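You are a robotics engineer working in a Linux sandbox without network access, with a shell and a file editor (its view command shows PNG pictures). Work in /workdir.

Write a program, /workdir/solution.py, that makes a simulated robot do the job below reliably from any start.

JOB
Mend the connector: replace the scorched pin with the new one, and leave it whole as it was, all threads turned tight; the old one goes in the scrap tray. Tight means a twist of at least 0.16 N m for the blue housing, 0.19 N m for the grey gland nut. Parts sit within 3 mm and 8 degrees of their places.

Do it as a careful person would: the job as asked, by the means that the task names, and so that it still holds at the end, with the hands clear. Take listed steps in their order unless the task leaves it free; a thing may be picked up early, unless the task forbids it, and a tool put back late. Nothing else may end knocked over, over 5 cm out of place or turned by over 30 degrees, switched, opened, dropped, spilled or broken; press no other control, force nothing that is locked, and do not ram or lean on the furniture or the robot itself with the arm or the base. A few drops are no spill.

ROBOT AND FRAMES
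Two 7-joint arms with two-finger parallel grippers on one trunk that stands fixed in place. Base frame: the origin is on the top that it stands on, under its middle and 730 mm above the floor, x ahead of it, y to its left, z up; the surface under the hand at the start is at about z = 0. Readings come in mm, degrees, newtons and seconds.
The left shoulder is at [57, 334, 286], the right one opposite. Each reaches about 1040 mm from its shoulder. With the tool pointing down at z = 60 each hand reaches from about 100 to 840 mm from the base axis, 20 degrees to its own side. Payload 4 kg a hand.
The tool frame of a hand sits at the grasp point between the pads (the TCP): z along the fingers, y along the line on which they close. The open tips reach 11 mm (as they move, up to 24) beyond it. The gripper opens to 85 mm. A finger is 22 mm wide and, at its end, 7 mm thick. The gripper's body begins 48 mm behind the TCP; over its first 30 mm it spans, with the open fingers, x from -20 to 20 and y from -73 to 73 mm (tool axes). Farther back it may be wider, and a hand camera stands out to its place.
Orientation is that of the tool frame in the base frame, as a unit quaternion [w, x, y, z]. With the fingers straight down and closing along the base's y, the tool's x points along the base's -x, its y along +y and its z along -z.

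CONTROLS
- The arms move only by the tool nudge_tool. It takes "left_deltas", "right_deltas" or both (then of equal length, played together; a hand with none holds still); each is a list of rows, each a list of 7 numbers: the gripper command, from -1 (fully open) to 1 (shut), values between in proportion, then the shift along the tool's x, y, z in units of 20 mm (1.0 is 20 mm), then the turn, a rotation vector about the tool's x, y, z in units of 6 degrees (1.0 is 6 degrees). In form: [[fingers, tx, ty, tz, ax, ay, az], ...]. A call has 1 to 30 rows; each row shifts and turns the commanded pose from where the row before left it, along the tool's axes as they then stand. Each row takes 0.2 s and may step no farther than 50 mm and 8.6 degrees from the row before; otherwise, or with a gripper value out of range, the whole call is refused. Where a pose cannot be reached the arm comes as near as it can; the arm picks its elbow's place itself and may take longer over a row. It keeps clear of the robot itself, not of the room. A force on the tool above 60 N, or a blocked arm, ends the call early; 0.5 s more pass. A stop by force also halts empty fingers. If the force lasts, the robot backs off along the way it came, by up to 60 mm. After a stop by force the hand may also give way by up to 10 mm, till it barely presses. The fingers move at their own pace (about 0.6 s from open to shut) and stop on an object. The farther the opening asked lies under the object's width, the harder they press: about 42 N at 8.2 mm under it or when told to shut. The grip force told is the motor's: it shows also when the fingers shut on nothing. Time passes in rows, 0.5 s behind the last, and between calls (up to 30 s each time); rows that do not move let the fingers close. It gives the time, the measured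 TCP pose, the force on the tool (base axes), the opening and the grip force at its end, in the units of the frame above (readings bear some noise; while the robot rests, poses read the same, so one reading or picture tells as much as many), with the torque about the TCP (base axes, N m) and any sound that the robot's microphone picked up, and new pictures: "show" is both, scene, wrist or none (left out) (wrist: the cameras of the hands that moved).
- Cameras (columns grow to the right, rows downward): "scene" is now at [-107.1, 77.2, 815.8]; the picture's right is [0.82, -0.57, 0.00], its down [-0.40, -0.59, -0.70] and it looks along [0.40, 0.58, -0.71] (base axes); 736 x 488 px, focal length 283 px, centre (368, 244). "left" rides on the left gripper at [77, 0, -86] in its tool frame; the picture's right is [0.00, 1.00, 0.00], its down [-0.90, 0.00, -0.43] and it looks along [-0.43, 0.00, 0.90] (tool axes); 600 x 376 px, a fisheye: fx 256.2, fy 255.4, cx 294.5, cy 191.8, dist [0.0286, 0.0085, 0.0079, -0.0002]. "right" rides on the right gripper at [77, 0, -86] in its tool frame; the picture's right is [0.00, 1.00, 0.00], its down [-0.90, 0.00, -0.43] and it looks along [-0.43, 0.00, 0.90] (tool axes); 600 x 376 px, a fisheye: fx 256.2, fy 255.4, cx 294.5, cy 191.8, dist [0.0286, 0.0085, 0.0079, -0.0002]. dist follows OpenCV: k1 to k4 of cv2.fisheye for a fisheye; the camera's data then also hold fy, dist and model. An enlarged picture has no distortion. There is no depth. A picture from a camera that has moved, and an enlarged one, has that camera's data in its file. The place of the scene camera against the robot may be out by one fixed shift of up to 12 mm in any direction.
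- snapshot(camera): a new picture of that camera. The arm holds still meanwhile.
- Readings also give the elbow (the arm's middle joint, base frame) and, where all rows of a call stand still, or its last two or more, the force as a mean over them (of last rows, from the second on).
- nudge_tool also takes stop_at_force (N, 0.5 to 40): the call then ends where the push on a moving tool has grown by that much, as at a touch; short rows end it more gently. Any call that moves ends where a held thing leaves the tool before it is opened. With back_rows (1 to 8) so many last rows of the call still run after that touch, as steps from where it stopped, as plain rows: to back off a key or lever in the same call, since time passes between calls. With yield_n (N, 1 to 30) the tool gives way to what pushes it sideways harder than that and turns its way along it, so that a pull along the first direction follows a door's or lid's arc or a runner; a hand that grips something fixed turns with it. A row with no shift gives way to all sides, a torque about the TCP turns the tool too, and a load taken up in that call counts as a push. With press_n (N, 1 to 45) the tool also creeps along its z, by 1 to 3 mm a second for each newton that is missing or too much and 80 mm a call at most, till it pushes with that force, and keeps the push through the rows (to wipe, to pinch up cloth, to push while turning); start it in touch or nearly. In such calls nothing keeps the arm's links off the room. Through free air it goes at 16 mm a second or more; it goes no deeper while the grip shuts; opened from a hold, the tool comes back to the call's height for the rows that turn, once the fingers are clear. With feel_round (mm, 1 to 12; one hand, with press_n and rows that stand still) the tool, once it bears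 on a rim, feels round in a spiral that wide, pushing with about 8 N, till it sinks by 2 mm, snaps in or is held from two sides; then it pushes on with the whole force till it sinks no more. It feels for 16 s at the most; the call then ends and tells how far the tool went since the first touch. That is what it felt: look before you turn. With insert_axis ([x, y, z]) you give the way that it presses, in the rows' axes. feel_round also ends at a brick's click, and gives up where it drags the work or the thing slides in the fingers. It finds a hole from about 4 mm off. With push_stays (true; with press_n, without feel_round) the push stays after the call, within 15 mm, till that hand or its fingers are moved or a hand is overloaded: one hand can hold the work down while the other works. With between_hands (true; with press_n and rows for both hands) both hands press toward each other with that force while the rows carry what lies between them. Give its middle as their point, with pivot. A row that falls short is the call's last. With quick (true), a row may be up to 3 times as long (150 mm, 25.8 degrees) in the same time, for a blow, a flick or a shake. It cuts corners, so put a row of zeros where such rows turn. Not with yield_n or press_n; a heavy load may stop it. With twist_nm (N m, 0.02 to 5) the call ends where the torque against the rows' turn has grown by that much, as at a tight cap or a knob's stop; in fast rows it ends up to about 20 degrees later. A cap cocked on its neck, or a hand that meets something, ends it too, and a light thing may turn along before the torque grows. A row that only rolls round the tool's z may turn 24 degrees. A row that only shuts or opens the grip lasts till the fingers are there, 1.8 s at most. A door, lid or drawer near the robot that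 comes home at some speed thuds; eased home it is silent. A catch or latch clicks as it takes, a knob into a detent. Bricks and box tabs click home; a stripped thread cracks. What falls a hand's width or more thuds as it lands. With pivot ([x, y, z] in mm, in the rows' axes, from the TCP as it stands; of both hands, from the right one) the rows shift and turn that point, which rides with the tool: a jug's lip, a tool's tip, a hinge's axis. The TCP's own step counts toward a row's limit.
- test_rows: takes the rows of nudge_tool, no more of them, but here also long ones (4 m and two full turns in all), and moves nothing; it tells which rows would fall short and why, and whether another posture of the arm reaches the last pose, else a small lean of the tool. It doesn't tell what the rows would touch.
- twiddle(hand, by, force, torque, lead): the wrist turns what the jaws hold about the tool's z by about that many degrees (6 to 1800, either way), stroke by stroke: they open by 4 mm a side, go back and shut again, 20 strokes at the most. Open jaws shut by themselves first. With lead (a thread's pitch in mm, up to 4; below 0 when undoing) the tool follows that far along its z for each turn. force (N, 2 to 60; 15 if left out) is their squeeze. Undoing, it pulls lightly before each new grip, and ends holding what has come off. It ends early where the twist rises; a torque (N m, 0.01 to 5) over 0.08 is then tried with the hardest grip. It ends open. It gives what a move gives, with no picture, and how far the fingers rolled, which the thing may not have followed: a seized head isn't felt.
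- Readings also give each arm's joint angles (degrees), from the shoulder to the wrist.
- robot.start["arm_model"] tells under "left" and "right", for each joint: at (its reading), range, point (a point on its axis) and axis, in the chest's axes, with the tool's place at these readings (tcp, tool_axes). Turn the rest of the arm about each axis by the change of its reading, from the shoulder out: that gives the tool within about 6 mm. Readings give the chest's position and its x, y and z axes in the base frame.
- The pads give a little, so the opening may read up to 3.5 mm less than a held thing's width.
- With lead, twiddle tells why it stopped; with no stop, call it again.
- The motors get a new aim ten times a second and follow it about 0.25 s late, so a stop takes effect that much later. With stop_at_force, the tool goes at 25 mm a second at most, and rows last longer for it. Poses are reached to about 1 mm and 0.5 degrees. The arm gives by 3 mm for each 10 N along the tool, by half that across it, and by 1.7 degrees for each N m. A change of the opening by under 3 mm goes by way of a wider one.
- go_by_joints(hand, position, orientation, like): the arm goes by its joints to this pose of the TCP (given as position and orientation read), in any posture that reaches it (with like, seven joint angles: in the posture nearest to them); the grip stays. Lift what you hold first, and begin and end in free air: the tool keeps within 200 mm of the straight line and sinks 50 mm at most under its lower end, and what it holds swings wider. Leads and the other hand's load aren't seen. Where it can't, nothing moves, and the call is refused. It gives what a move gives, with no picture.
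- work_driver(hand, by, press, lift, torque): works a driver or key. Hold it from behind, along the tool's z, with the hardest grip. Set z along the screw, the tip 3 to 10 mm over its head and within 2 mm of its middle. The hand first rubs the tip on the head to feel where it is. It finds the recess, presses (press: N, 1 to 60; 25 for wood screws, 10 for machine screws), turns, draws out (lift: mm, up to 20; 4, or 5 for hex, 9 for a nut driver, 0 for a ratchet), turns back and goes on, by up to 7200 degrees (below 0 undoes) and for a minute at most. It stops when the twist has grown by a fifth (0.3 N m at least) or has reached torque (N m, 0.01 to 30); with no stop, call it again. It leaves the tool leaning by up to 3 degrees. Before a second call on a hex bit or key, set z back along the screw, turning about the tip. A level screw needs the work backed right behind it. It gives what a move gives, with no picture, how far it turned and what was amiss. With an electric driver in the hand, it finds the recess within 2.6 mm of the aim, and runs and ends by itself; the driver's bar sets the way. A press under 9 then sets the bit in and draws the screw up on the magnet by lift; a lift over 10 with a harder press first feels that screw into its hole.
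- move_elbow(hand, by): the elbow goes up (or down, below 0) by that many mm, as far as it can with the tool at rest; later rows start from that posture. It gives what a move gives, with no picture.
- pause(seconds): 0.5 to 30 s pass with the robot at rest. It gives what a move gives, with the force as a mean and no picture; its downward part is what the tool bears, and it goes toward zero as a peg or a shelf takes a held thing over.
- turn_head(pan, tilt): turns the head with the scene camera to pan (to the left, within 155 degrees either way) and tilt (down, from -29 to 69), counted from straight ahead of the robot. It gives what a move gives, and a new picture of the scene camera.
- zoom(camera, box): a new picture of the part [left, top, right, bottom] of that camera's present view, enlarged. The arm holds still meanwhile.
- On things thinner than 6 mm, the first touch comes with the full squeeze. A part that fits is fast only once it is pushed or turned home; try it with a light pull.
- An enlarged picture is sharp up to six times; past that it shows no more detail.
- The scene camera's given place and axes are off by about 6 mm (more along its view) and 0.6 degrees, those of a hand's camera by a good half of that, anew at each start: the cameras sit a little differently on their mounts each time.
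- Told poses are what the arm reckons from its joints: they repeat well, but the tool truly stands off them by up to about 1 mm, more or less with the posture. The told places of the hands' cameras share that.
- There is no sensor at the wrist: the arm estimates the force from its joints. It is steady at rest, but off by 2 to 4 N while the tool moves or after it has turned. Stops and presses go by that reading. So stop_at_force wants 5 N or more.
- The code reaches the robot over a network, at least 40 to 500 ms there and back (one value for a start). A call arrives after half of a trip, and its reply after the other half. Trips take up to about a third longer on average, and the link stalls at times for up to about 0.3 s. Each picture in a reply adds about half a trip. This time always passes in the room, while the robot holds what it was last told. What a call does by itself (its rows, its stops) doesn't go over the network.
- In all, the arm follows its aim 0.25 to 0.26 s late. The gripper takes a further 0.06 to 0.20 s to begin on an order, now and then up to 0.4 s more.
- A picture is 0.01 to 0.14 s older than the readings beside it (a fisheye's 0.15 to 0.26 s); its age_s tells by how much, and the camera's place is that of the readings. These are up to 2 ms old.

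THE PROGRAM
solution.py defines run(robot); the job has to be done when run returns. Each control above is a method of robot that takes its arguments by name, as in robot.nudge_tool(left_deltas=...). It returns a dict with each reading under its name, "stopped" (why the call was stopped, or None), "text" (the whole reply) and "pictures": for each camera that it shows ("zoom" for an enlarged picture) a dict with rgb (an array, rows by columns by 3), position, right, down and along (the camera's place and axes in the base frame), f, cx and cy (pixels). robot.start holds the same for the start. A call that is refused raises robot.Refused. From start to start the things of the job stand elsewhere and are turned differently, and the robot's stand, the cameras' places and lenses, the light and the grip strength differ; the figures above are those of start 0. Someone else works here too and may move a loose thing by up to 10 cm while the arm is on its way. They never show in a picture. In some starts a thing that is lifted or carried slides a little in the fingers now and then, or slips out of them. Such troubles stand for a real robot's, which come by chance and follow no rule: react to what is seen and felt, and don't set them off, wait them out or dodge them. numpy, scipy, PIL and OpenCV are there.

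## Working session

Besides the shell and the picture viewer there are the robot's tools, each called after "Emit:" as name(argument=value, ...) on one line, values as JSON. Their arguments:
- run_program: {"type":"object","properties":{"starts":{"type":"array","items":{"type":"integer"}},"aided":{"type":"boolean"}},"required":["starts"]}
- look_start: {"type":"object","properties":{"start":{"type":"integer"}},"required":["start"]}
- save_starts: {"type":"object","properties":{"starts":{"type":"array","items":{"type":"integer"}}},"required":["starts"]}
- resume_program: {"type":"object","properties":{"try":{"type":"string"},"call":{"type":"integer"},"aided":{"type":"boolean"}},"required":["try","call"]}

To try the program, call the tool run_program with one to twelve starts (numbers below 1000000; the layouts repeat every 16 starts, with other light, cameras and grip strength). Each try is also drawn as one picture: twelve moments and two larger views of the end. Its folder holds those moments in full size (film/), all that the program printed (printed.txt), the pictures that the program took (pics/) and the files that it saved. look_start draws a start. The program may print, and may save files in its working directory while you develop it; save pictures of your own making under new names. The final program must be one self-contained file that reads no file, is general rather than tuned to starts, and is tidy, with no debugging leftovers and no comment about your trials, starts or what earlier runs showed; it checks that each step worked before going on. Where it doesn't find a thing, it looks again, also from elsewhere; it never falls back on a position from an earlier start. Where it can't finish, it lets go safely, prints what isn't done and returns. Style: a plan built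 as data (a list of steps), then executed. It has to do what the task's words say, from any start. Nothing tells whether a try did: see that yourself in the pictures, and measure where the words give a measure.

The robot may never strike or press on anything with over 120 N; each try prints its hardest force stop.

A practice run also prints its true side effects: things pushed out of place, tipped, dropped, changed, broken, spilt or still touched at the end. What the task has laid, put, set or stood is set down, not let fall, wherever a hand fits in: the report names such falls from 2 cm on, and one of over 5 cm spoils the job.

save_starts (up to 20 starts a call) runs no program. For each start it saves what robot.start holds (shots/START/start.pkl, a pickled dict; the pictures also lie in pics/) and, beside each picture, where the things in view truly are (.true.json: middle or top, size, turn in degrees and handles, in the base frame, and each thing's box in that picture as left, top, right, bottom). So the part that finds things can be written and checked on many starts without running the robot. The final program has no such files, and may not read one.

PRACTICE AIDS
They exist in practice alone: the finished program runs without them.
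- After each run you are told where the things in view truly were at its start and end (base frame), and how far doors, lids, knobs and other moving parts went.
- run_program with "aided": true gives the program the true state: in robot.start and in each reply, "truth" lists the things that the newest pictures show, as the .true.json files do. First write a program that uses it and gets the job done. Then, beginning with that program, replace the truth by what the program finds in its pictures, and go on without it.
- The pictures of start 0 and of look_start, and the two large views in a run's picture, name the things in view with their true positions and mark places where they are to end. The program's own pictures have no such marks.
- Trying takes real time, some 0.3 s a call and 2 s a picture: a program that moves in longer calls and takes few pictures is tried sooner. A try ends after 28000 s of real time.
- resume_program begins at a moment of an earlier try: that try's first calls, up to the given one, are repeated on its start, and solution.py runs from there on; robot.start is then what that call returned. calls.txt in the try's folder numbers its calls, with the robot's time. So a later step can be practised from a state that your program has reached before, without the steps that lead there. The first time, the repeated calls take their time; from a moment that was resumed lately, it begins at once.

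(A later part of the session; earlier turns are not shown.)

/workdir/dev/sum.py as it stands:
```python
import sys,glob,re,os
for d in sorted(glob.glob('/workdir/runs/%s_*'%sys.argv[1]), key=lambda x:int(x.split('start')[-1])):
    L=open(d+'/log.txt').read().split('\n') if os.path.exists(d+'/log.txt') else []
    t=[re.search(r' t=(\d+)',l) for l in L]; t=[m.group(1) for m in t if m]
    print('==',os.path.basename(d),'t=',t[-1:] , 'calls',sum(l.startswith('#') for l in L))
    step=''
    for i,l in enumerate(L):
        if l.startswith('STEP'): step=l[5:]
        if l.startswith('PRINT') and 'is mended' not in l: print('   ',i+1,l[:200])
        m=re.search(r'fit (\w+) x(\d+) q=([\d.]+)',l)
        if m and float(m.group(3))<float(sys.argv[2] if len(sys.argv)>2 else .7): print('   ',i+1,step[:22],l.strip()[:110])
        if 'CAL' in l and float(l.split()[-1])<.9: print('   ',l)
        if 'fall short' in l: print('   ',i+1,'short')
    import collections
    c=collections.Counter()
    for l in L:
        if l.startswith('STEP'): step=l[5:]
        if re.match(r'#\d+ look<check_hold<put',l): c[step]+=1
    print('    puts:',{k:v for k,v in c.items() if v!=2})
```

Emit:
run_program(starts=[0,9,13,14], aided=true)

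```text
start 0: the program ran to its end; ended at 457 s after 246 calls; force stops 0; side effects: none; picture: runs/024_start0/film.png
truly, at the start (base frame, mm): new pin middle [354.0, 495.0, 43.0], turned -135.0 degrees; blue shroud middle [399.0, 619.0, 49.0], turned -135.0 degrees; blue housing middle [400.0, 619.0, 105.0], turned -135.0 degrees; grey gland nut middle [400.0, 619.0, 143.0], turned -135.0 degrees; scrap top [251.0, 541.0, 14.0], turned -135.0 degrees; switch bar leaflet middle [513.0, -32.0, 133.0], turned -135.0 degrees; white face plate middle [332.0, -7.0, 15.0], turned -135.0 degrees; frame rest middle [410.0, 71.0, 5.0], turned -135.0 degrees; grey back box middle [347.0, 134.0, 13.0], turned -135.0 degrees; black grid middle [488.0, 148.0, 15.0], turned -135.0 degrees; cream dimmer knob middle [247.0, 0.0, 8.0], turned -135.0 degrees; red rocker middle [209.0, 39.0, 6.0], turned -135.0 degrees; scrap tray middle [251.0, 541.0, 21.0], turned -135.0 degrees; orange lens middle [205.0, -42.0, 7.0], turned -135.0 degrees; blue rocker middle [166.0, -4.0, 6.0], turned -135.0 degrees; red switch module middle [481.0, 254.0, 13.0], turned -135.0 degrees
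truly, at the end (base frame, mm): new pin middle [404.0, 630.0, 63.0], turned -140.0 degrees; blue pin middle [387.0, 616.0, 63.0], turned -140.0 degrees; green pin middle [408.0, 608.0, 63.0], turned -140.0 degrees; red pin keeper middle [400.0, 617.0, 92.0], turned -141.0 degrees; black cord clamp middle [400.0, 617.0, 119.0], turned -140.0 degrees; blue shroud middle [399.0, 619.0, 49.0], turned -140.0 degrees; blue housing middle [399.0, 618.0, 105.0], turned 150.0 degrees; grey gland nut middle [399.0, 618.0, 143.0], turned 150.0 degrees; scorched pin middle [252.0, 541.0, 19.0], turned 160.0 degrees; scrap top [251.0, 540.0, 14.0], turned -135.0 degrees; steel holder middle [399.0, 618.0, 28.0], turned -140.0 degrees; repair work board middle [400.0, 618.0, 20.0], turned -135.0 degrees; switch bar leaflet middle [513.0, -32.0, 133.0], turned -135.0 degrees; white face plate middle [332.0, -7.0, 15.0], turned -135.0 degrees; black skirt ring middle [509.0, 502.0, 14.0], turned -135.0 degrees; frame rest middle [410.0, 71.0, 5.0], turned -135.0 degrees
The connector is mended and the scorched pin lies in the scrap tray.

start 9: the program ran to its end; ended at 503 s after 253 calls; force stops 0; side effects: none; picture: runs/024_start9/film.png
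truly, at the start (base frame, mm): new pin middle [354.0, 424.0, 43.0], turned -135.0 degrees; black cord clamp middle [400.0, 548.0, 119.0], turned -135.0 degrees; blue shroud middle [399.0, 548.0, 49.0], turned -135.0 degrees; blue housing middle [400.0, 548.0, 105.0], turned -135.0 degrees; grey gland nut middle [400.0, 548.0, 143.0], turned -135.0 degrees; scrap top [259.0, 457.0, 14.0], turned 0.0 degrees; switch bar leaflet middle [513.0, -103.0, 133.0], turned -135.0 degrees; grey back box middle [346.0, 64.0, 13.0], turned -135.0 degrees; frame rest middle [410.0, 0.0, 5.0], turned -135.0 degrees; black grid middle [488.0, 78.0, 15.0], turned -135.0 degrees; white face plate middle [332.0, -78.0, 15.0], turned -135.0 degrees; cream dimmer knob middle [247.0, -71.0, 8.0], turned -135.0 degrees; red switch module middle [481.0, 184.0, 13.0], turned -135.0 degrees; steel holder middle [400.0, 548.0, 28.0], turned -135.0 degrees; red rocker middle [209.0, -32.0, 6.0], turned -135.0 degrees; black skirt ring middle [509.0, 431.0, 14.0], turned -135.0 degrees
truly, at the end (base frame, mm): new pin middle [404.0, 559.0, 63.0], turned -138.0 degrees; blue pin middle [387.0, 545.0, 63.0], turned -136.0 degrees; green pin middle [408.0, 537.0, 63.0], turned -140.0 degrees; black cord clamp middle [399.0, 546.0, 119.0], turned -137.0 degrees; blue shroud middle [399.0, 548.0, 49.0], turned -138.0 degrees; blue housing middle [400.0, 548.0, 105.0], turned 150.0 degrees; grey gland nut middle [400.0, 548.0, 143.0], turned 150.0 degrees; scorched pin middle [260.0, 456.0, 19.0], turned 110.0 degrees; scrap top [257.0, 456.0, 14.0], turned 0.0 degrees; steel holder middle [400.0, 548.0, 28.0], turned -138.0 degrees; repair work board middle [400.0, 547.0, 20.0], turned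 -135.0 degrees; switch bar leaflet middle [513.0, -103.0, 133.0], turned -135.0 degrees; grey back box middle [346.0, 64.0, 13.0], turned -135.0 degrees; frame rest middle [410.0, 0.0, 5.0], turned -135.0 degrees; black skirt ring middle [509.0, 431.0, 14.0], turned -135.0 degrees; black grid middle [488.0, 78.0, 15.0], turned -135.0 degrees
The connector is mended and the scorched pin lies in the scrap tray.

start 13: the program ran to its end; ended at 453 s after 251 calls; force stops 0; side effects: none; picture: runs/024_start13/film.png
truly, at the start (base frame, mm): new pin middle [354.0, 424.0, 43.0], turned -135.0 degrees; black cord clamp middle [400.0, 548.0, 119.0], turned -135.0 degrees; blue shroud middle [399.0, 548.0, 49.0], turned -135.0 degrees; blue housing middle [400.0, 548.0, 105.0], turned -135.0 degrees; grey gland nut middle [400.0, 548.0, 143.0], turned -135.0 degrees; scrap top [258.0, 445.0, 14.0], turned 47.0 degrees; switch bar leaflet middle [513.0, -103.0, 133.0], turned -135.0 degrees; grey back box middle [346.0, 64.0, 13.0], turned -135.0 degrees; frame rest middle [410.0, 0.0, 5.0], turned -135.0 degrees; black grid middle [488.0, 78.0, 15.0], turned -135.0 degrees; white face plate middle [332.0, -78.0, 15.0], turned -135.0 degrees; cream dimmer knob middle [247.0, -71.0, 8.0], turned -135.0 degrees; red switch module middle [481.0, 184.0, 13.0], turned -135.0 degrees; red rocker middle [209.0, -32.0, 6.0], turned -135.0 degrees; grey dimmer module middle [428.0, 237.0, 14.0], turned -135.0 degrees; orange lens middle [205.0, -113.0, 7.0], turned -135.0 degrees
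truly, at the end (base frame, mm): new pin middle [403.0, 561.0, 63.0], turned -138.0 degrees; blue pin middle [388.0, 546.0, 63.0], turned -137.0 degrees; green pin middle [409.0, 539.0, 63.0], turned -137.0 degrees; black cord clamp middle [401.0, 549.0, 119.0], turned 133.0 degrees; blue shroud middle [400.0, 549.0, 49.0], turned -137.0 degrees; blue housing middle [400.0, 548.0, 105.0], turned 152.0 degrees; grey gland nut middle [400.0, 548.0, 143.0], turned 152.0 degrees; scorched pin middle [259.0, 447.0, 19.0], turned 155.0 degrees; scrap top [258.0, 444.0, 14.0], turned 47.0 degrees; steel holder middle [400.0, 548.0, 28.0], turned -137.0 degrees; switch bar leaflet middle [513.0, -103.0, 133.0], turned -135.0 degrees; grey back box middle [346.0, 64.0, 13.0], turned -135.0 degrees; repair work board middle [400.0, 548.0, 20.0], turned -135.0 degrees; frame rest middle [410.0, 0.0, 5.0], turned -135.0 degrees; black grid middle [488.0, 78.0, 15.0], turned -135.0 degrees; white face plate middle [332.0, -78.0, 15.0], turned -135.0 degrees
The connector is mended and the scorched pin lies in the scrap tray.

start 14: the program ran to its end; ended at 454 s after 252 calls; force stops 0; side effects: none; picture: runs/024_start14/film.png
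truly, at the start (base frame, mm): new pin middle [389.0, 460.0, 43.0], turned -135.0 degrees; blue shroud middle [435.0, 584.0, 49.0], turned -135.0 degrees; blue housing middle [435.0, 583.0, 105.0], turned -135.0 degrees; grey gland nut middle [435.0, 583.0, 143.0], turned -135.0 degrees; scrap top [286.0, 506.0, 14.0], turned -135.0 degrees; switch bar leaflet middle [549.0, -68.0, 133.0], turned -135.0 degrees; white face plate middle [368.0, -42.0, 15.0], turned -135.0 degrees; grey back box middle [382.0, 99.0, 13.0], turned -135.0 degrees; frame rest middle [445.0, 35.0, 5.0], turned -135.0 degrees; cream dimmer knob middle [283.0, -35.0, 8.0], turned -135.0 degrees; red rocker middle [244.0, 4.0, 6.0], turned -135.0 degrees; orange lens middle [240.0, -78.0, 7.0], turned -135.0 degrees; black grid middle [523.0, 113.0, 15.0], turned -135.0 degrees; blue rocker middle [202.0, -39.0, 6.0], turned -135.0 degrees; blue terminal strip middle [173.0, 18.0, 8.0], turned -135.0 degrees; red terminal strip middle [138.0, 53.0, 8.0], turned -135.0 degrees
truly, at the end (base frame, mm): new pin middle [438.0, 595.0, 63.0], turned -140.0 degrees; blue pin middle [421.0, 581.0, 63.0], turned -140.0 degrees; green pin middle [442.0, 573.0, 63.0], turned -140.0 degrees; white liner middle [434.0, 583.0, 98.0], turned 116.0 degrees; black cord clamp middle [434.0, 583.0, 119.0], turned 116.0 degrees; blue shroud middle [434.0, 583.0, 49.0], turned -140.0 degrees; blue housing middle [434.0, 583.0, 105.0], turned 150.0 degrees; grey gland nut middle [434.0, 583.0, 143.0], turned 150.0 degrees; scorched pin middle [286.0, 505.0, 19.0], turned 160.0 degrees; scrap top [286.0, 505.0, 14.0], turned -135.0 degrees; steel holder middle [434.0, 583.0, 28.0], turned -140.0 degrees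; switch bar leaflet middle [549.0, -68.0, 133.0], turned -135.0 degrees; white face plate middle [368.0, -42.0, 15.0], turned -135.0 degrees; repair work board middle [435.0, 583.0, 20.0], turned -135.0 degrees; grey back box middle [382.0, 99.0, 13.0], turned -135.0 degrees; frame rest middle [445.0, 35.0, 5.0], turned -135.0 degrees
The connector is mended and the scorched pin lies in the scrap tray.
```

```bash
cd /workdir && python3 dev/sum.py 024 | cut -c1-170; for s in 9 14; do awk '/STEP lay/{f=1} /STEP put in/{f=0} f' runs/024_start$s/log.txt | grep -v " zoom" | tail -n +14 | cut -c1-175; done
```

```text
== 024_start0 t= ['457'] calls 246
       CAL [-5.93, -2.62, 4.64] [0.04, -0.2, 0.0] [398.92, 618.98, 66.13] 0.87
    puts: {}
== 024_start9 t= ['503'] calls 253
    puts: {}
== 024_start13 t= ['453'] calls 251
    puts: {}
== 024_start14 t= ['454'] calls 252
    puts: {}
#111 feel<take<scrap t=215 p=[403.5, 559.2, 160.6] yaw=-106 pit=0.2 f=[-1.0, 0.0, -4.0] w=8.8 j=[-19, 24, 20, -30] 
      T scorched pin [403.0, 560.0, 137.0] -135.0 0 [106.0, 169.0]
      fit OLD_PIN x1 q=0.95 at=[403.2, 559.3, 88.6] yaw=74.7 lean=0.0 hand=[1.2, -0.6, 72.1]
#113 move<fly_over<look_at_tray<scrap t=217 p=[403.3, 559.1, 178.8] yaw=-106 pit=0.2 f=[-0.0, 1.0, -3.0] w=8.8 j=[-18, 22, 20, -31] 
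      T scorched pin [259.0, 440.0, 141.0] -134.0 25 [110.0, 172.0]
#114 move<fly_over<look_at_tray<scrap t=221 p=[263.1, 456.0, 178.5] yaw=-102 pit=-25.2 f=[0.0, 0.0, -2.0] w=8.8 j=[-32, 17, 20, -15] 
#115 snapshot<look_at_tray<scrap snapshot 
      fit OLD_PIN x1 q=0.98 at=[256.1, 426.0, 113.4] yaw=78.7 lean=25.5 hand=[1.3, -0.6, 71.8]
#117 reaches<laying_yaw<scrap test_rows every row is in reach
      T scorched pin [241.0, 454.0, 121.0] 154.0 25 [90.0, 152.0]
#118 move<fly_over<scrap t=225 p=[258.1, 456.0, 158.6] yaw=-174 pit=-24.9 f=[-2.0, 1.0, -2.0] w=8.8 j=[-19, 21, 5, 14] 
      T scorched pin [241.0, 455.0, 46.0] 154.0 25 [15.0, 78.0]
#119 feel<lower<scrap t=228 p=[258.2, 456.2, 84.0] yaw=-174 pit=-24.9 f=[-1.0, -0.0, 1.0] w=8.8 j=[-19, 31, 5, 13] 
      T scorched pin [260.0, 456.0, 23.0] 135.0 77 [9.0, 37.0]
      T scrap tray [257.0, 457.0, 21.0] 0.0 0 [10.0, 32.0]
#120 scrap t=232 p=[288.5, 458.9, 48.3] yaw=-174 pit=-25.2 f=[2.0, 0.0, 4.0] w=8.8 j=[-18, 38, 4, 12] 
      T scorched pin [260.0, 456.0, 19.0] 110.0 86 [10.0, 28.0]
#121 fingers<scrap t=234 p=[288.2, 458.7, 48.2] yaw=-174 pit=-25.3 f=[1.0, 0.0, -0.0] w=21.6 j=[-18, 38, 4, 12] 
#122 move<scrap t=235 p=[287.7, 459.5, 76.8] yaw=-174 pit=-25.2 f=[1.0, 2.0, -3.0] w=21.6 j=[-18, 34, 4, 12] 
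#123 move<fly_over<look_at_tray<lies_in_tray<scra t=237 p=[287.8, 459.3, 115.4] yaw=-174 pit=-25.1 f=[1.0, 0.0, -4.0] w=21.6 j=[-18, 29, 4, 13] 
#124 move<fly_over<look_at_tray<lies_in_tray<scra t=240 p=[258.3, 457.0, 169.5] yaw=-102 pit=-24.9 f=[2.0, -1.0, -3.0] w=21.6 j=[-32, 18, 20, -14] 
#125 snapshot<look_at_tray<lies_in_tray<scrap snapshot 
      scan OLD_PIN x45 s=0.88 at=[229.4, 451.7, 18.9]
      fit OLD_PIN x1 q=0.98 at=[437.3, 594.5, 89.9] yaw=74.6 lean=0.5 hand=[0.9, 0.2, 71.0]
#110 move<fly_over<look_at_tray<scrap t=199 p=[436.9, 594.6, 177.6] yaw=-105 pit=0.2 f=[-1.0, -1.0, -2.0] w=8.8 j=[-32, 27, 4, -37] 
      T scorched pin [287.0, 487.0, 140.0] -130.0 25 [109.0, 172.0]
#111 move<fly_over<look_at_tray<scrap t=203 p=[289.2, 503.4, 177.3] yaw=-98 pit=-25.1 f=[2.0, -1.0, -0.0] w=8.8 j=[-49, 22, 2, -23] 
#112 snapshot<look_at_tray<scrap snapshot 
      fit OLD_PIN x1 q=0.99 at=[285.1, 473.8, 113.1] yaw=82.3 lean=25.2 hand=[1.1, 0.1, 70.8]
#114 reaches<laying_yaw<scrap test_rows every row is in reach
      T scorched pin [275.0, 491.0, 120.0] -157.0 25 [88.0, 151.0]
#115 move<fly_over<scrap t=205 p=[284.3, 503.8, 157.1] yaw=-125 pit=-24.9 f=[2.0, -1.0, -1.0] w=8.8 j=[-45, 26, -2, -9] 
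      T scorched pin [276.0, 490.0, 46.0] -157.0 25 [14.0, 77.0]
#116 feel<lower<scrap t=208 p=[284.7, 503.6, 82.7] yaw=-125 pit=-24.9 f=[-1.0, -0.0, 2.0] w=8.8 j=[-45, 35, -3, -9] 
      T scorched pin [286.0, 505.0, 22.0] 177.0 79 [9.0, 36.0]
#117 scrap t=212 p=[301.9, 527.7, 47.2] yaw=-125 pit=-25.2 f=[0.0, 0.0, 4.0] w=8.8 j=[-45, 42, -2, -8] 
      T scorched pin [286.0, 505.0, 19.0] 159.0 86 [10.0, 28.0]
#118 fingers<scrap t=213 p=[301.6, 527.4, 47.3] yaw=-125 pit=-25.3 f=[-0.0, -1.0, -0.0] w=21.6 j=[-45, 42, -2, -8] 
#119 move<scrap t=215 p=[301.1, 526.8, 76.0] yaw=-125 pit=-24.7 f=[-1.0, -0.0, -2.0] w=21.6 j=[-45, 38, -2, -8] 
#120 move<fly_over<look_at_tray<lies_in_tray<scra t=216 p=[300.7, 526.9, 115.4] yaw=-125 pit=-24.7 f=[-0.0, -0.0, -3.0] w=21.6 j=[-45, 33, -2, -8] 
#121 move<fly_over<look_at_tray<lies_in_tray<scra t=218 p=[285.9, 505.0, 169.8] yaw=-98 pit=-25.0 f=[-0.0, 0.0, -2.0] w=21.6 j=[-49, 23, 2, -22] 
#122 snapshot<look_at_tray<lies_in_tray<scrap snapshot 
      scan OLD_PIN x45 s=0.98 at=[268.5, 479.3, 19.1]
```

```bash
cd /workdir && grep -n "T white liner\|fit LINER\|STEP put back\|STEP screw" runs/024_start14/log.txt | cut -c1-130;  awk '/STEP screw the housing/{f=1} f' runs/024_start0/log.txt | grep -v " zoom\|pin \|clamp\|keeper\|shroud" | cut -c1-200
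```

```text
98:      fit LINER x1 q=0.90 at=[433.3, 581.9, 82.8] yaw=47.0 lean=0.0 hand=[0.4, 0.2, 76.3]
102:      T white liner [434.0, 583.0, 136.0] -135.0 0 [121.0, 152.0]
106:      T white liner [542.0, 616.0, 135.0] 135.0 0 [119.0, 150.0]
108:      fit LINER x1 q=0.93 at=[433.2, 581.9, 121.5] yaw=47.0 lean=0.8 hand=[1.3, -0.3, 27.6]
111:      fit LINER x1 q=0.94 at=[540.9, 615.8, 119.8] yaw=-42.7 lean=1.0 hand=[1.3, -0.3, 27.5]
113:      T white liner [542.0, 616.0, 30.0] 135.0 0 [15.0, 45.0]
116:      T white liner [543.0, 616.0, 25.0] 135.0 0 [10.0, 40.0]
120:      fit LINER x1 q=0.95 at=[541.9, 615.7, 10.2] yaw=-42.7 lean=1.1 hand=[1.2, -0.3, 27.6]
125:      fit LINER x1 q=0.94 at=[541.5, 615.6, 9.5] yaw=-42.7 lean=0.0 hand=[1.3, -0.4, 74.9]
240:STEP put back the pin keeper
275:STEP put back the liner with the cord clamp
280:      fit LINER x1 q=0.86 at=[541.8, 614.4, 9.5] yaw=-42.7 lean=0.0 hand=[0.7, 0.9, 134.3]
284:      T white liner [542.0, 616.0, 40.0] 135.0 0 [25.0, 55.0]
288:      T white liner [542.0, 615.0, 135.0] 135.0 0 [120.0, 150.0]
290:      fit LINER x1 q=0.97 at=[541.3, 614.2, 24.4] yaw=-42.7 lean=0.6 hand=[0.4, -0.4, 29.3]
292:      T white liner [435.0, 582.0, 136.0] 120.0 0 [120.0, 151.0]
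296:      fit LINER x1 q=0.93 at=[433.6, 580.8, 120.5] yaw=-57.6 lean=0.9 hand=[0.4, -0.4, 29.3]
299:      T white liner [435.0, 582.0, 124.0] 120.0 0 [109.0, 139.0]
302:      T white liner [435.0, 582.0, 103.0] 120.0 0 [88.0, 118.0]
306:      T white liner [434.0, 583.0, 98.0] 120.0 0 [83.0, 113.0]
310:      fit LINER x1 q=0.96 at=[433.3, 581.3, 83.0] yaw=-57.6 lean=1.1 hand=[0.4, -0.4, 29.3]
316:      fit LINER x1 q=0.90 at=[433.4, 581.6, 82.4] yaw=-57.6 lean=0.0 hand=[0.2, -0.6, 76.4]
317:STEP put back the housing
353:STEP screw the housing tight
390:      T white liner [434.0, 583.0, 98.0] 116.0 0 [83.0, 113.0]
402:STEP screw the gland nut tight
STEP screw the housing tight
#205 move<fly_over<hover<surround<tighten_housing t=341 p=[399.6, 617.7, 190.8] yaw=-131 pit=0.0 f=[1.0, -1.0, -2.0] w=72.5 j=[-47, 25, -10, -14] 
#206 move<fly_over<hover<surround<tighten_housing t=346 p=[399.1, 618.8, 191.1] yaw=-1 pit=0.0 f=[-0.0, 1.0, -2.0] w=72.5 j=[-25, 25, 21, -128] 
      scan HOUSING x3 s=0.73 at=[398.3, 618.0, 72.1]
      fit HOUSING x3 q=0.87 at=[398.9, 618.5, 72.3] yaw=73.5 lean=0.0 hand=[0.2, -0.6, 118.9]
#208 fingers<surround<tighten_housing t=347 p=[399.1, 618.8, 191.1] yaw=-1 pit=0.0 f=[0.0, 1.0, -0.0] w=72.5 j=[-25, 25, 21, -128] 
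#209 move<surround<tighten_housing t=348 p=[398.6, 617.9, 191.2] yaw=-1 pit=0.0 f=[2.0, 0.0, 2.0] w=72.5 j=[-25, 25, 21, -128] 
#210 feel<lower<surround<tighten_housing t=351 p=[398.9, 618.0, 123.8] yaw=-1 pit=0.0 f=[-3.0, -0.0, -2.0] w=72.5 j=[-27, 31, 18, -127] 
#211 fingers<tighten_housing t=353 p=[399.1, 619.0, 124.2] yaw=-1 pit=0.0 f=[-3.0, 4.0, -1.0] w=54.9 j=[-27, 31, 18, -127] 
      T blue housing [400.0, 618.0, 110.0] -59.0 0 [70.0, 149.0]
#212 twist<tighten_housing t=360 p=[399.7, 618.1, 121.8] yaw=-215 pit=-0.1 f=[2.0, 2.0, 1.0] w=54.9 j=[-66, 37, -39, 48] 
#213 twist<tighten_housing t=361 p=[399.7, 618.0, 121.8] yaw=-216 pit=-0.1 f=[-1.0, 2.0, 1.0] w=54.9 j=[-66, 37, -40, 49] 
#214 fingers<wind<tighten_housing t=363 p=[399.8, 618.0, 120.6] yaw=-216 pit=-0.1 f=[-1.0, -1.0, -0.0] w=72.5 j=[-66, 37, -40, 49] 
#215 move<wind<tighten_housing t=369 p=[399.2, 618.2, 120.8] yaw=-2 pit=-0.1 f=[0.0, -1.0, 1.0] w=72.5 j=[-27, 31, 19, -124] 
#216 move<wind<tighten_housing t=370 p=[399.4, 618.1, 120.5] yaw=-1 pit=-0.1 f=[0.0, -2.0, 1.0] w=72.5 j=[-27, 31, 18, -127] 
#217 fingers<tighten_housing t=372 p=[399.0, 618.8, 122.0] yaw=-1 pit=0.0 f=[-0.0, 3.0, 2.0] w=54.9 j=[-27, 31, 18, -127] 
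      T blue housing [400.0, 618.0, 108.0] 85.0 0 [69.0, 147.0]
#218 twist<tighten_housing t=380 p=[399.8, 618.1, 119.2] yaw=-215 pit=-0.1 f=[-1.0, -2.0, 3.0] w=54.9 j=[-66, 37, -39, 48] 
#219 twist<tighten_housing t=381 p=[399.8, 618.1, 119.2] yaw=-216 pit=-0.1 f=[-2.0, 1.0, 3.0] w=54.9 j=[-66, 38, -40, 49] 
#220 fingers<wind<tighten_housing t=382 p=[398.9, 617.8, 117.5] yaw=-216 pit=-0.3 f=[-1.0, 2.0, -0.0] w=71.9 j=[-66, 38, -40, 49] 
#221 move<wind<tighten_housing t=389 p=[399.0, 617.9, 118.0] yaw=-3 pit=-0.2 f=[-2.0, 3.0, 2.0] w=71.9 j=[-28, 31, 18, -124] 
#222 move<wind<tighten_housing t=390 p=[399.2, 618.4, 118.5] yaw=-1 pit=-0.3 f=[-0.0, 2.0, 1.0] w=71.9 j=[-27, 31, 18, -126] 
#223 fingers<tighten_housing t=392 p=[399.3, 618.9, 118.8] yaw=-1 pit=-0.3 f=[-0.0, 4.0, 2.0] w=54.9 j=[-27, 31, 18, -126] 
      T blue housing [400.0, 618.0, 106.0] -131.0 0 [67.0, 145.0]
#224 twist<tighten_housing t=398 p=[399.4, 618.2, 116.4] yaw=-215 pit=-0.1 f=[1.0, -1.0, 4.0] w=54.9 j=[-65, 37, -38, 48] 
#225 twist<tighten_housing t=399 p=[399.5, 618.2, 116.3] yaw=-216 pit=-0.2 f=[0.0, 1.0, 1.0] w=54.9 j=[-65, 38, -39, 49] 
#226 fingers<wind<tighten_housing t=400 p=[399.4, 618.3, 115.1] yaw=-217 pit=-0.0 f=[-1.0, 1.0, -1.0] w=72.5 j=[-66, 38, -39, 49] 
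#227 move<wind<tighten_housing t=407 p=[399.3, 617.8, 115.4] yaw=-3 pit=-0.1 f=[0.0, 2.0, -2.0] w=72.5 j=[-27, 32, 19, -124] 
#228 move<wind<tighten_housing t=408 p=[399.3, 618.0, 115.4] yaw=-1 pit=-0.1 f=[0.0, 3.0, -2.0] w=72.5 j=[-26, 32, 19, -125] 
      T blue housing [400.0, 618.0, 106.0] -173.0 0 [67.0, 145.0]
#229 twiddle<twist_tight<tighten_housing t=414 p=[399.4, 618.7, 115.3] yaw=-41 pit=0.0 f=[-2.0, 1.0, 1.0] w=66.7 j=[-30, 31, 15, -88] fingers rolled: 40.0 | strokes: 1
      T blue housing [399.0, 618.0, 105.0] 152.0 0 [66.0, 144.0]
      T steel holder [399.0, 618.0, 28.0] -140.0 0 [10.0, 46.0]
#230 twiddle<twist_tight<tighten_housing t=426 p=[399.0, 619.2, 115.1] yaw=-73 pit=-0.0 f=[0.0, 2.0, -0.0] w=67.3 j=[-35, 31, 7, -61] fingers rolled: 21.0 | strokes: 2 | stopped: the twist at the wris
#231 fingers<twist_tight<tighten_housing t=427 p=[399.0, 619.2, 115.1] yaw=-73 pit=-0.0 f=[-0.0, 2.0, -1.0] w=72.5 j=[-35, 31, 7, -61] 
#232 move<fly_over<hover<twist_tight<tighten_hous t=429 p=[399.0, 618.7, 184.4] yaw=-73 pit=-0.0 f=[1.0, 2.0, -2.0] w=72.5 j=[-34, 25, 8, -62] 
#233 move<fly_over<hover<twist_tight<tighten_hous t=430 p=[398.3, 617.8, 184.5] yaw=-73 pit=-0.0 f=[1.0, 1.0, -2.0] w=72.5 j=[-34, 25, 8, -62] 
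      scan HOUSING x3 s=0.78 at=[397.9, 620.0, 69.1]
      fit HOUSING x3 q=0.88 at=[398.3, 619.0, 67.0] yaw=73.5 lean=0.0 hand=[1.5, -0.2, 117.6]
STEP screw the gland nut tight
#235 move<fly_over<hover<surround<tighten_nut t=433 p=[398.0, 618.5, 185.6] yaw=-1 pit=-0.1 f=[0.0, 2.0, -1.0] w=72.5 j=[-23, 26, 25, -126] 
      scan HOUSING x3 s=0.77 at=[394.8, 618.0, 72.1]
      fit HOUSING x3 q=0.86 at=[398.0, 618.7, 67.1] yaw=73.5 lean=0.0 hand=[-0.2, -0.5, 118.8]
#237 fingers<surround<tighten_nut t=435 p=[398.0, 618.6, 185.6] yaw=-1 pit=-0.1 f=[0.0, 2.0, -1.0] w=52.4 j=[-23, 26, 25, -126] 
#238 move<surround<tighten_nut t=436 p=[398.0, 618.6, 185.6] yaw=-1 pit=-0.1 f=[0.0, 2.0, -1.0] w=52.4 j=[-23, 26, 25, -126] 
#239 feel<lower<surround<tighten_nut t=438 p=[397.8, 618.1, 160.5] yaw=-1 pit=-0.1 f=[0.0, 0.0, 1.0] w=52.4 j=[-23, 28, 24, -125] 
#240 settle<surround<tighten_nut t=439 p=[398.4, 618.7, 160.3] yaw=-1 pit=-0.1 f=[-1.0, 0.0, 2.0] w=52.4 j=[-23, 28, 24, -125] 
#241 twiddle<twist_tight<tighten_nut t=451 p=[398.6, 619.2, 160.6] yaw=-13 pit=-0.1 f=[1.0, -2.0, 1.0] w=52.1 j=[-25, 28, 22, -115] fingers rolled: 2.0 | strokes: 2 | stopped: the twist at the wrist r
#242 fingers<twist_tight<tighten_nut t=452 p=[398.6, 619.2, 160.5] yaw=-13 pit=-0.1 f=[1.0, -2.0, 0.0] w=71.9 j=[-25, 28, 22, -115] 
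#243 move<fly_over<hover<twist_tight<tighten_nut t=453 p=[399.0, 619.4, 185.2] yaw=-12 pit=0.1 f=[-1.0, -1.0, 1.0] w=71.9 j=[-24, 26, 23, -115] 
#244 move<fly_over<hover<twist_tight<tighten_nut t=454 p=[398.5, 618.4, 185.0] yaw=-13 pit=0.1 f=[-1.0, -1.0, 1.0] w=71.9 j=[-24, 26, 23, -115] 
      scan HOUSING x3 s=0.78 at=[394.5, 620.2, 72.1]
      fit HOUSING x3 q=0.86 at=[398.5, 618.9, 66.9] yaw=73.5 lean=0.0 hand=[0.1, 0.2, 118.3]
STEP stand clear
#246 move<stand_clear t=457 p=[398.2, 618.7, 290.1] yaw=-12 pit=0.0 f=[-2.0, -1.0, 1.0] w=71.9 j=[-23, 20, 25, -118] 
END
```

```bash
cd /workdir && cat build.sh && wc -l src/*.py && cat src/a_geometry.py src/b_shapes.py
```

```text
#!/bin/bash
cd /workdir; cat src/*.py "$@" > solution.py; python3 -m pyflakes solution.py 2>/dev/null | head; python3 -c "import solution"; rm -f log.txt; wc -l solution.py
   92 src/a_geometry.py
   96 src/b_shapes.py
  274 src/c_vision.py
  146 src/d_hand.py
  684 src/e_job.py
 1292 total
"""Mends the connector: takes it apart, swaps the scorched pin for the new one and puts it together.

One hand does the work. Parts are found by fitting their outlines to the pictures of that hand's
camera. Lengths are in mm, angles in degrees, forces in newtons.
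"""
from collections import namedtuple
from dataclasses import dataclass, field

import cv2
import numpy as np
from scipy.spatial.transform import Rotation

# ---------------------------------------------------------------- geometry

UP = np.array([0., 0., 1.])


def turn(vector):
    """The rotation matrix of a rotation vector in degrees."""
    return Rotation.from_rotvec(vector, degrees=True).as_matrix()


def turn_vector(matrix):
    return Rotation.from_matrix(matrix).as_rotvec(degrees=True)


def unit(vectors):
    return vectors / np.maximum(np.linalg.norm(vectors, axis=-1, keepdims=True), 1e-9)


def heading(angle):
    return np.array([np.cos(np.radians(angle)), np.sin(np.radians(angle)), 0.])


def bearing(vector):
    return float(np.degrees(np.arctan2(vector[1], vector[0])))


def nearest_angle(angle, near, period=360.):
    return near + (angle - near + period / 2) % period - period / 2


def apart(a, b):
    """The level distance between two points."""
    return float(np.hypot(a[0] - b[0], a[1] - b[1]))


def at_height(point, z):
    return np.array([point[0], point[1], z], float)


@dataclass
class Pose:
    at: np.ndarray
    axes: np.ndarray = field(default_factory=lambda: np.eye(3))

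    def outer(self, points):
        return np.asarray(points, float) @ self.axes.T + self.at

    def inner(self, points):
        return (np.asarray(points, float) - self.at) @ self.axes

    def __matmul__(self, other):
        return Pose(self.outer(other.at), self.axes @ other.axes)

    def inverse(self):
        return Pose(-self.at @ self.axes, self.axes.T)

    def shifted(self, by):
        return Pose(self.at + by, self.axes)

    @property
    def axis(self):
        return self.axes[:, 2]

    @property
    def lean(self):
        return float(np.degrees(np.arccos(np.clip(self.axes[2, 2], -1, 1))))

    @property
    def yaw(self):
        return bearing(self.axes[:, 0])


def upright(at, yaw=0.):
    return Pose(np.array(at, float), turn(UP * yaw))


def tool_axes(yaw, pitch=0.):
    """Fingers down, the camera opposite to the heading yaw; pitch leans the wrist toward yaw."""
    return turn(UP * yaw) @ np.diag([-1., 1., -1.]) @ turn([0, pitch, 0])

# ---------------------------------------------------------------- the parts

Wall = namedtuple('Wall', 'r0 z0 r1 z1 cue x y', defaults=(0., 0.))
Ring = namedtuple('Ring', 'r z cue x y', defaults=(0., 0.))


@dataclass
class Shape:
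    """Turned parts, z up from the foot. A cue names the colour step that is seen at an edge."""
    walls: list
    rings: list

    def __add__(self, other):
        return Shape(self.walls + other.walls, self.rings + other.rings)

    def moved(self, by):
        x, y, z = by
        return Shape([w._replace(x=w.x + x, y=w.y + y, z0=w.z0 + z, z1=w.z1 + z) for w in self.walls],
                     [r._replace(x=r.x + x, y=r.y + y, z=r.z + z) for r in self.rings])

    @property
    def height(self):
        return max(wall.z1 for wall in self.walls)

    @property
    def radius(self):
        return max(wall.r0 + np.hypot(wall.x, wall.y) for wall in self.walls)

    def skin(self):
        """Points all over the walls."""
        circle = np.array([heading(angle) for angle in range(0, 360, 15)])
        return np.vstack([circle * np.interp(z, [w.z0, w.z1], [w.r0, w.r1]) + [w.x, w.y, z]
                          for w in self.walls for z in np.linspace(w.z0, w.z1, 2 + int((w.z1 - w.z0) / 8))])

    def contains(self, points):
        inside, z = np.zeros(points.shape[:-1], bool), points[..., 2]
        for w in self.walls:
            r = np.hypot(points[..., 0] - w.x, points[..., 1] - w.y)
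            inside |= (z >= w.z0) & (z <= w.z1) & (r < np.interp(z, [w.z0, w.z1], [w.r0, w.r1]) - .15)
        return inside

    def outline(self, eye, spacing):
        """Points on the edges as seen from eye, with their tangents, outward normals and cues."""
        pieces = []
        for ring in self.rings:
            angles = np.linspace(0, 2 * np.pi, max(12, int(2 * np.pi * ring.r / spacing)), endpoint=False)
            out = np.stack([np.cos(angles), np.sin(angles), 0 * angles], -1)
            pieces.append((out * ring.r + [ring.x, ring.y, ring.z], np.cross(UP, out), out, ring.cue))
        for w in self.walls:
            sight, slope = eye - [w.x, w.y, w.z0], (w.r1 - w.r0) / (w.z1 - w.z0)
            grazing = (w.r0 + slope * sight[2]) / max(np.hypot(sight[0], sight[1]), 1e-6)
            if w.cue is None or abs(grazing) > .95:
                continue
            count = max(2, int((w.z1 - w.z0) * np.hypot(*unit(sight)[:2]) / spacing))
            rise = (np.arange(count)[:, None] + .5) / count * (w.z1 - w.z0)
            for side in (-1, 1):
                out = heading(bearing(sight) + side * np.degrees(np.arccos(grazing)))
                points = out * (w.r0 + slope * rise) + UP * rise + [w.x, w.y, w.z0]
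                pieces.append((points, 0 * points + unit(UP + slope * out), 0 * points + out, w.cue))
        points, tangents, normals = (np.vstack([piece[i] for piece in pieces]) for i in range(3))
        return points, tangents, normals, np.concatenate([[piece[3]] * len(piece[0]) for piece in pieces])


def pin_shape(metal, sleeve, top):
    return Shape(
        [Wall(3, 2, 3, 42, metal), Wall(5.8, 42, 5.8, 46, metal), Wall(4.55, 46, 4.55, 60, sleeve),
         Wall(4.55, 60, 3, 62, None)],
        [Ring(3, 2, metal), Ring(5.8, 42, metal), Ring(5.8, 46, 'any'), Ring(4.55, 60, 'any'), Ring(2.2, 62, top)])


PIN_PLACES = [13 * heading(angle) for angle in (0, 120, 240)]
ANY_PIN = pin_shape('any', 'any', 'any')
NEW_PIN = pin_shape('any', 'dark', 'dark')
OLD_PIN = pin_shape('dark', 'dark', 'any')
HOUSING = Shape(
    [Wall(27.25, 0, 27.25, 54, 'blue'), Wall(27.25, 54, 15, 68, 'blue'),
     Wall(17.3, 68, 17.3, 80.5, None), Wall(17.3, 80.5, 13, 87, None)],
    [Ring(27.25, 0, 'blue'), Ring(27.25, 54, 'blue'), Ring(13, 87, 'any'), Ring(6.9, 87, 'dark')])
LINER = Shape(
    [Wall(20.9, 0, 20.9, 30, 'any'), Wall(20.9, 30, 20.9, 33, 'dark'), Wall(9.8, 33, 9.8, 45, None)],
    [Ring(20.9, 0, 'any'), Ring(20.9, 30, 'dark'), Ring(20.9, 33, 'dark')])
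KEEPER = Shape(
    [Wall(20.45, 0, 20.45, 5, 'red'), Wall(5, 5, 5, 26, None), Wall(5, 26, 4, 27, None)],
    [Ring(20.45, 0, 'red'), Ring(20.45, 5, 'red'), Ring(4, 27, 'any')]
    + [Ring(5.05, 5, 'any', x, y) for x, y, _ in PIN_PLACES])
# The holder with the shroud and its white insert; heights count from the board's top.
SHROUD = Shape(
    [Wall(32, 10, 32, 36, None), Wall(25, 36, 25, 49, None), Wall(27.9, 49, 27.9, 56, 'blue'),
     Wall(23, 56, 23, 64, None)],
    [Ring(27.9, 56, 'blue'), Ring(23, 56, 'not blue'), Ring(23, 64, 'not blue')])
EMPTY_HOLE = Shape([], [Ring(3.4, 64, 'dark')]).moved(PIN_PLACES[0])
PLATE = Shape([Wall(72, 0, 72, 10, None)], [])
BLOCK = Shape([Wall(15, 0, 15, 30, None)], [])
TRAY = Shape([Wall(45, 0, 45, 22, None, x) for x in (-20, 20)], [])
TRAY_SIZE, TRAY_FLOOR = np.array([110., 80.]), 4.
```

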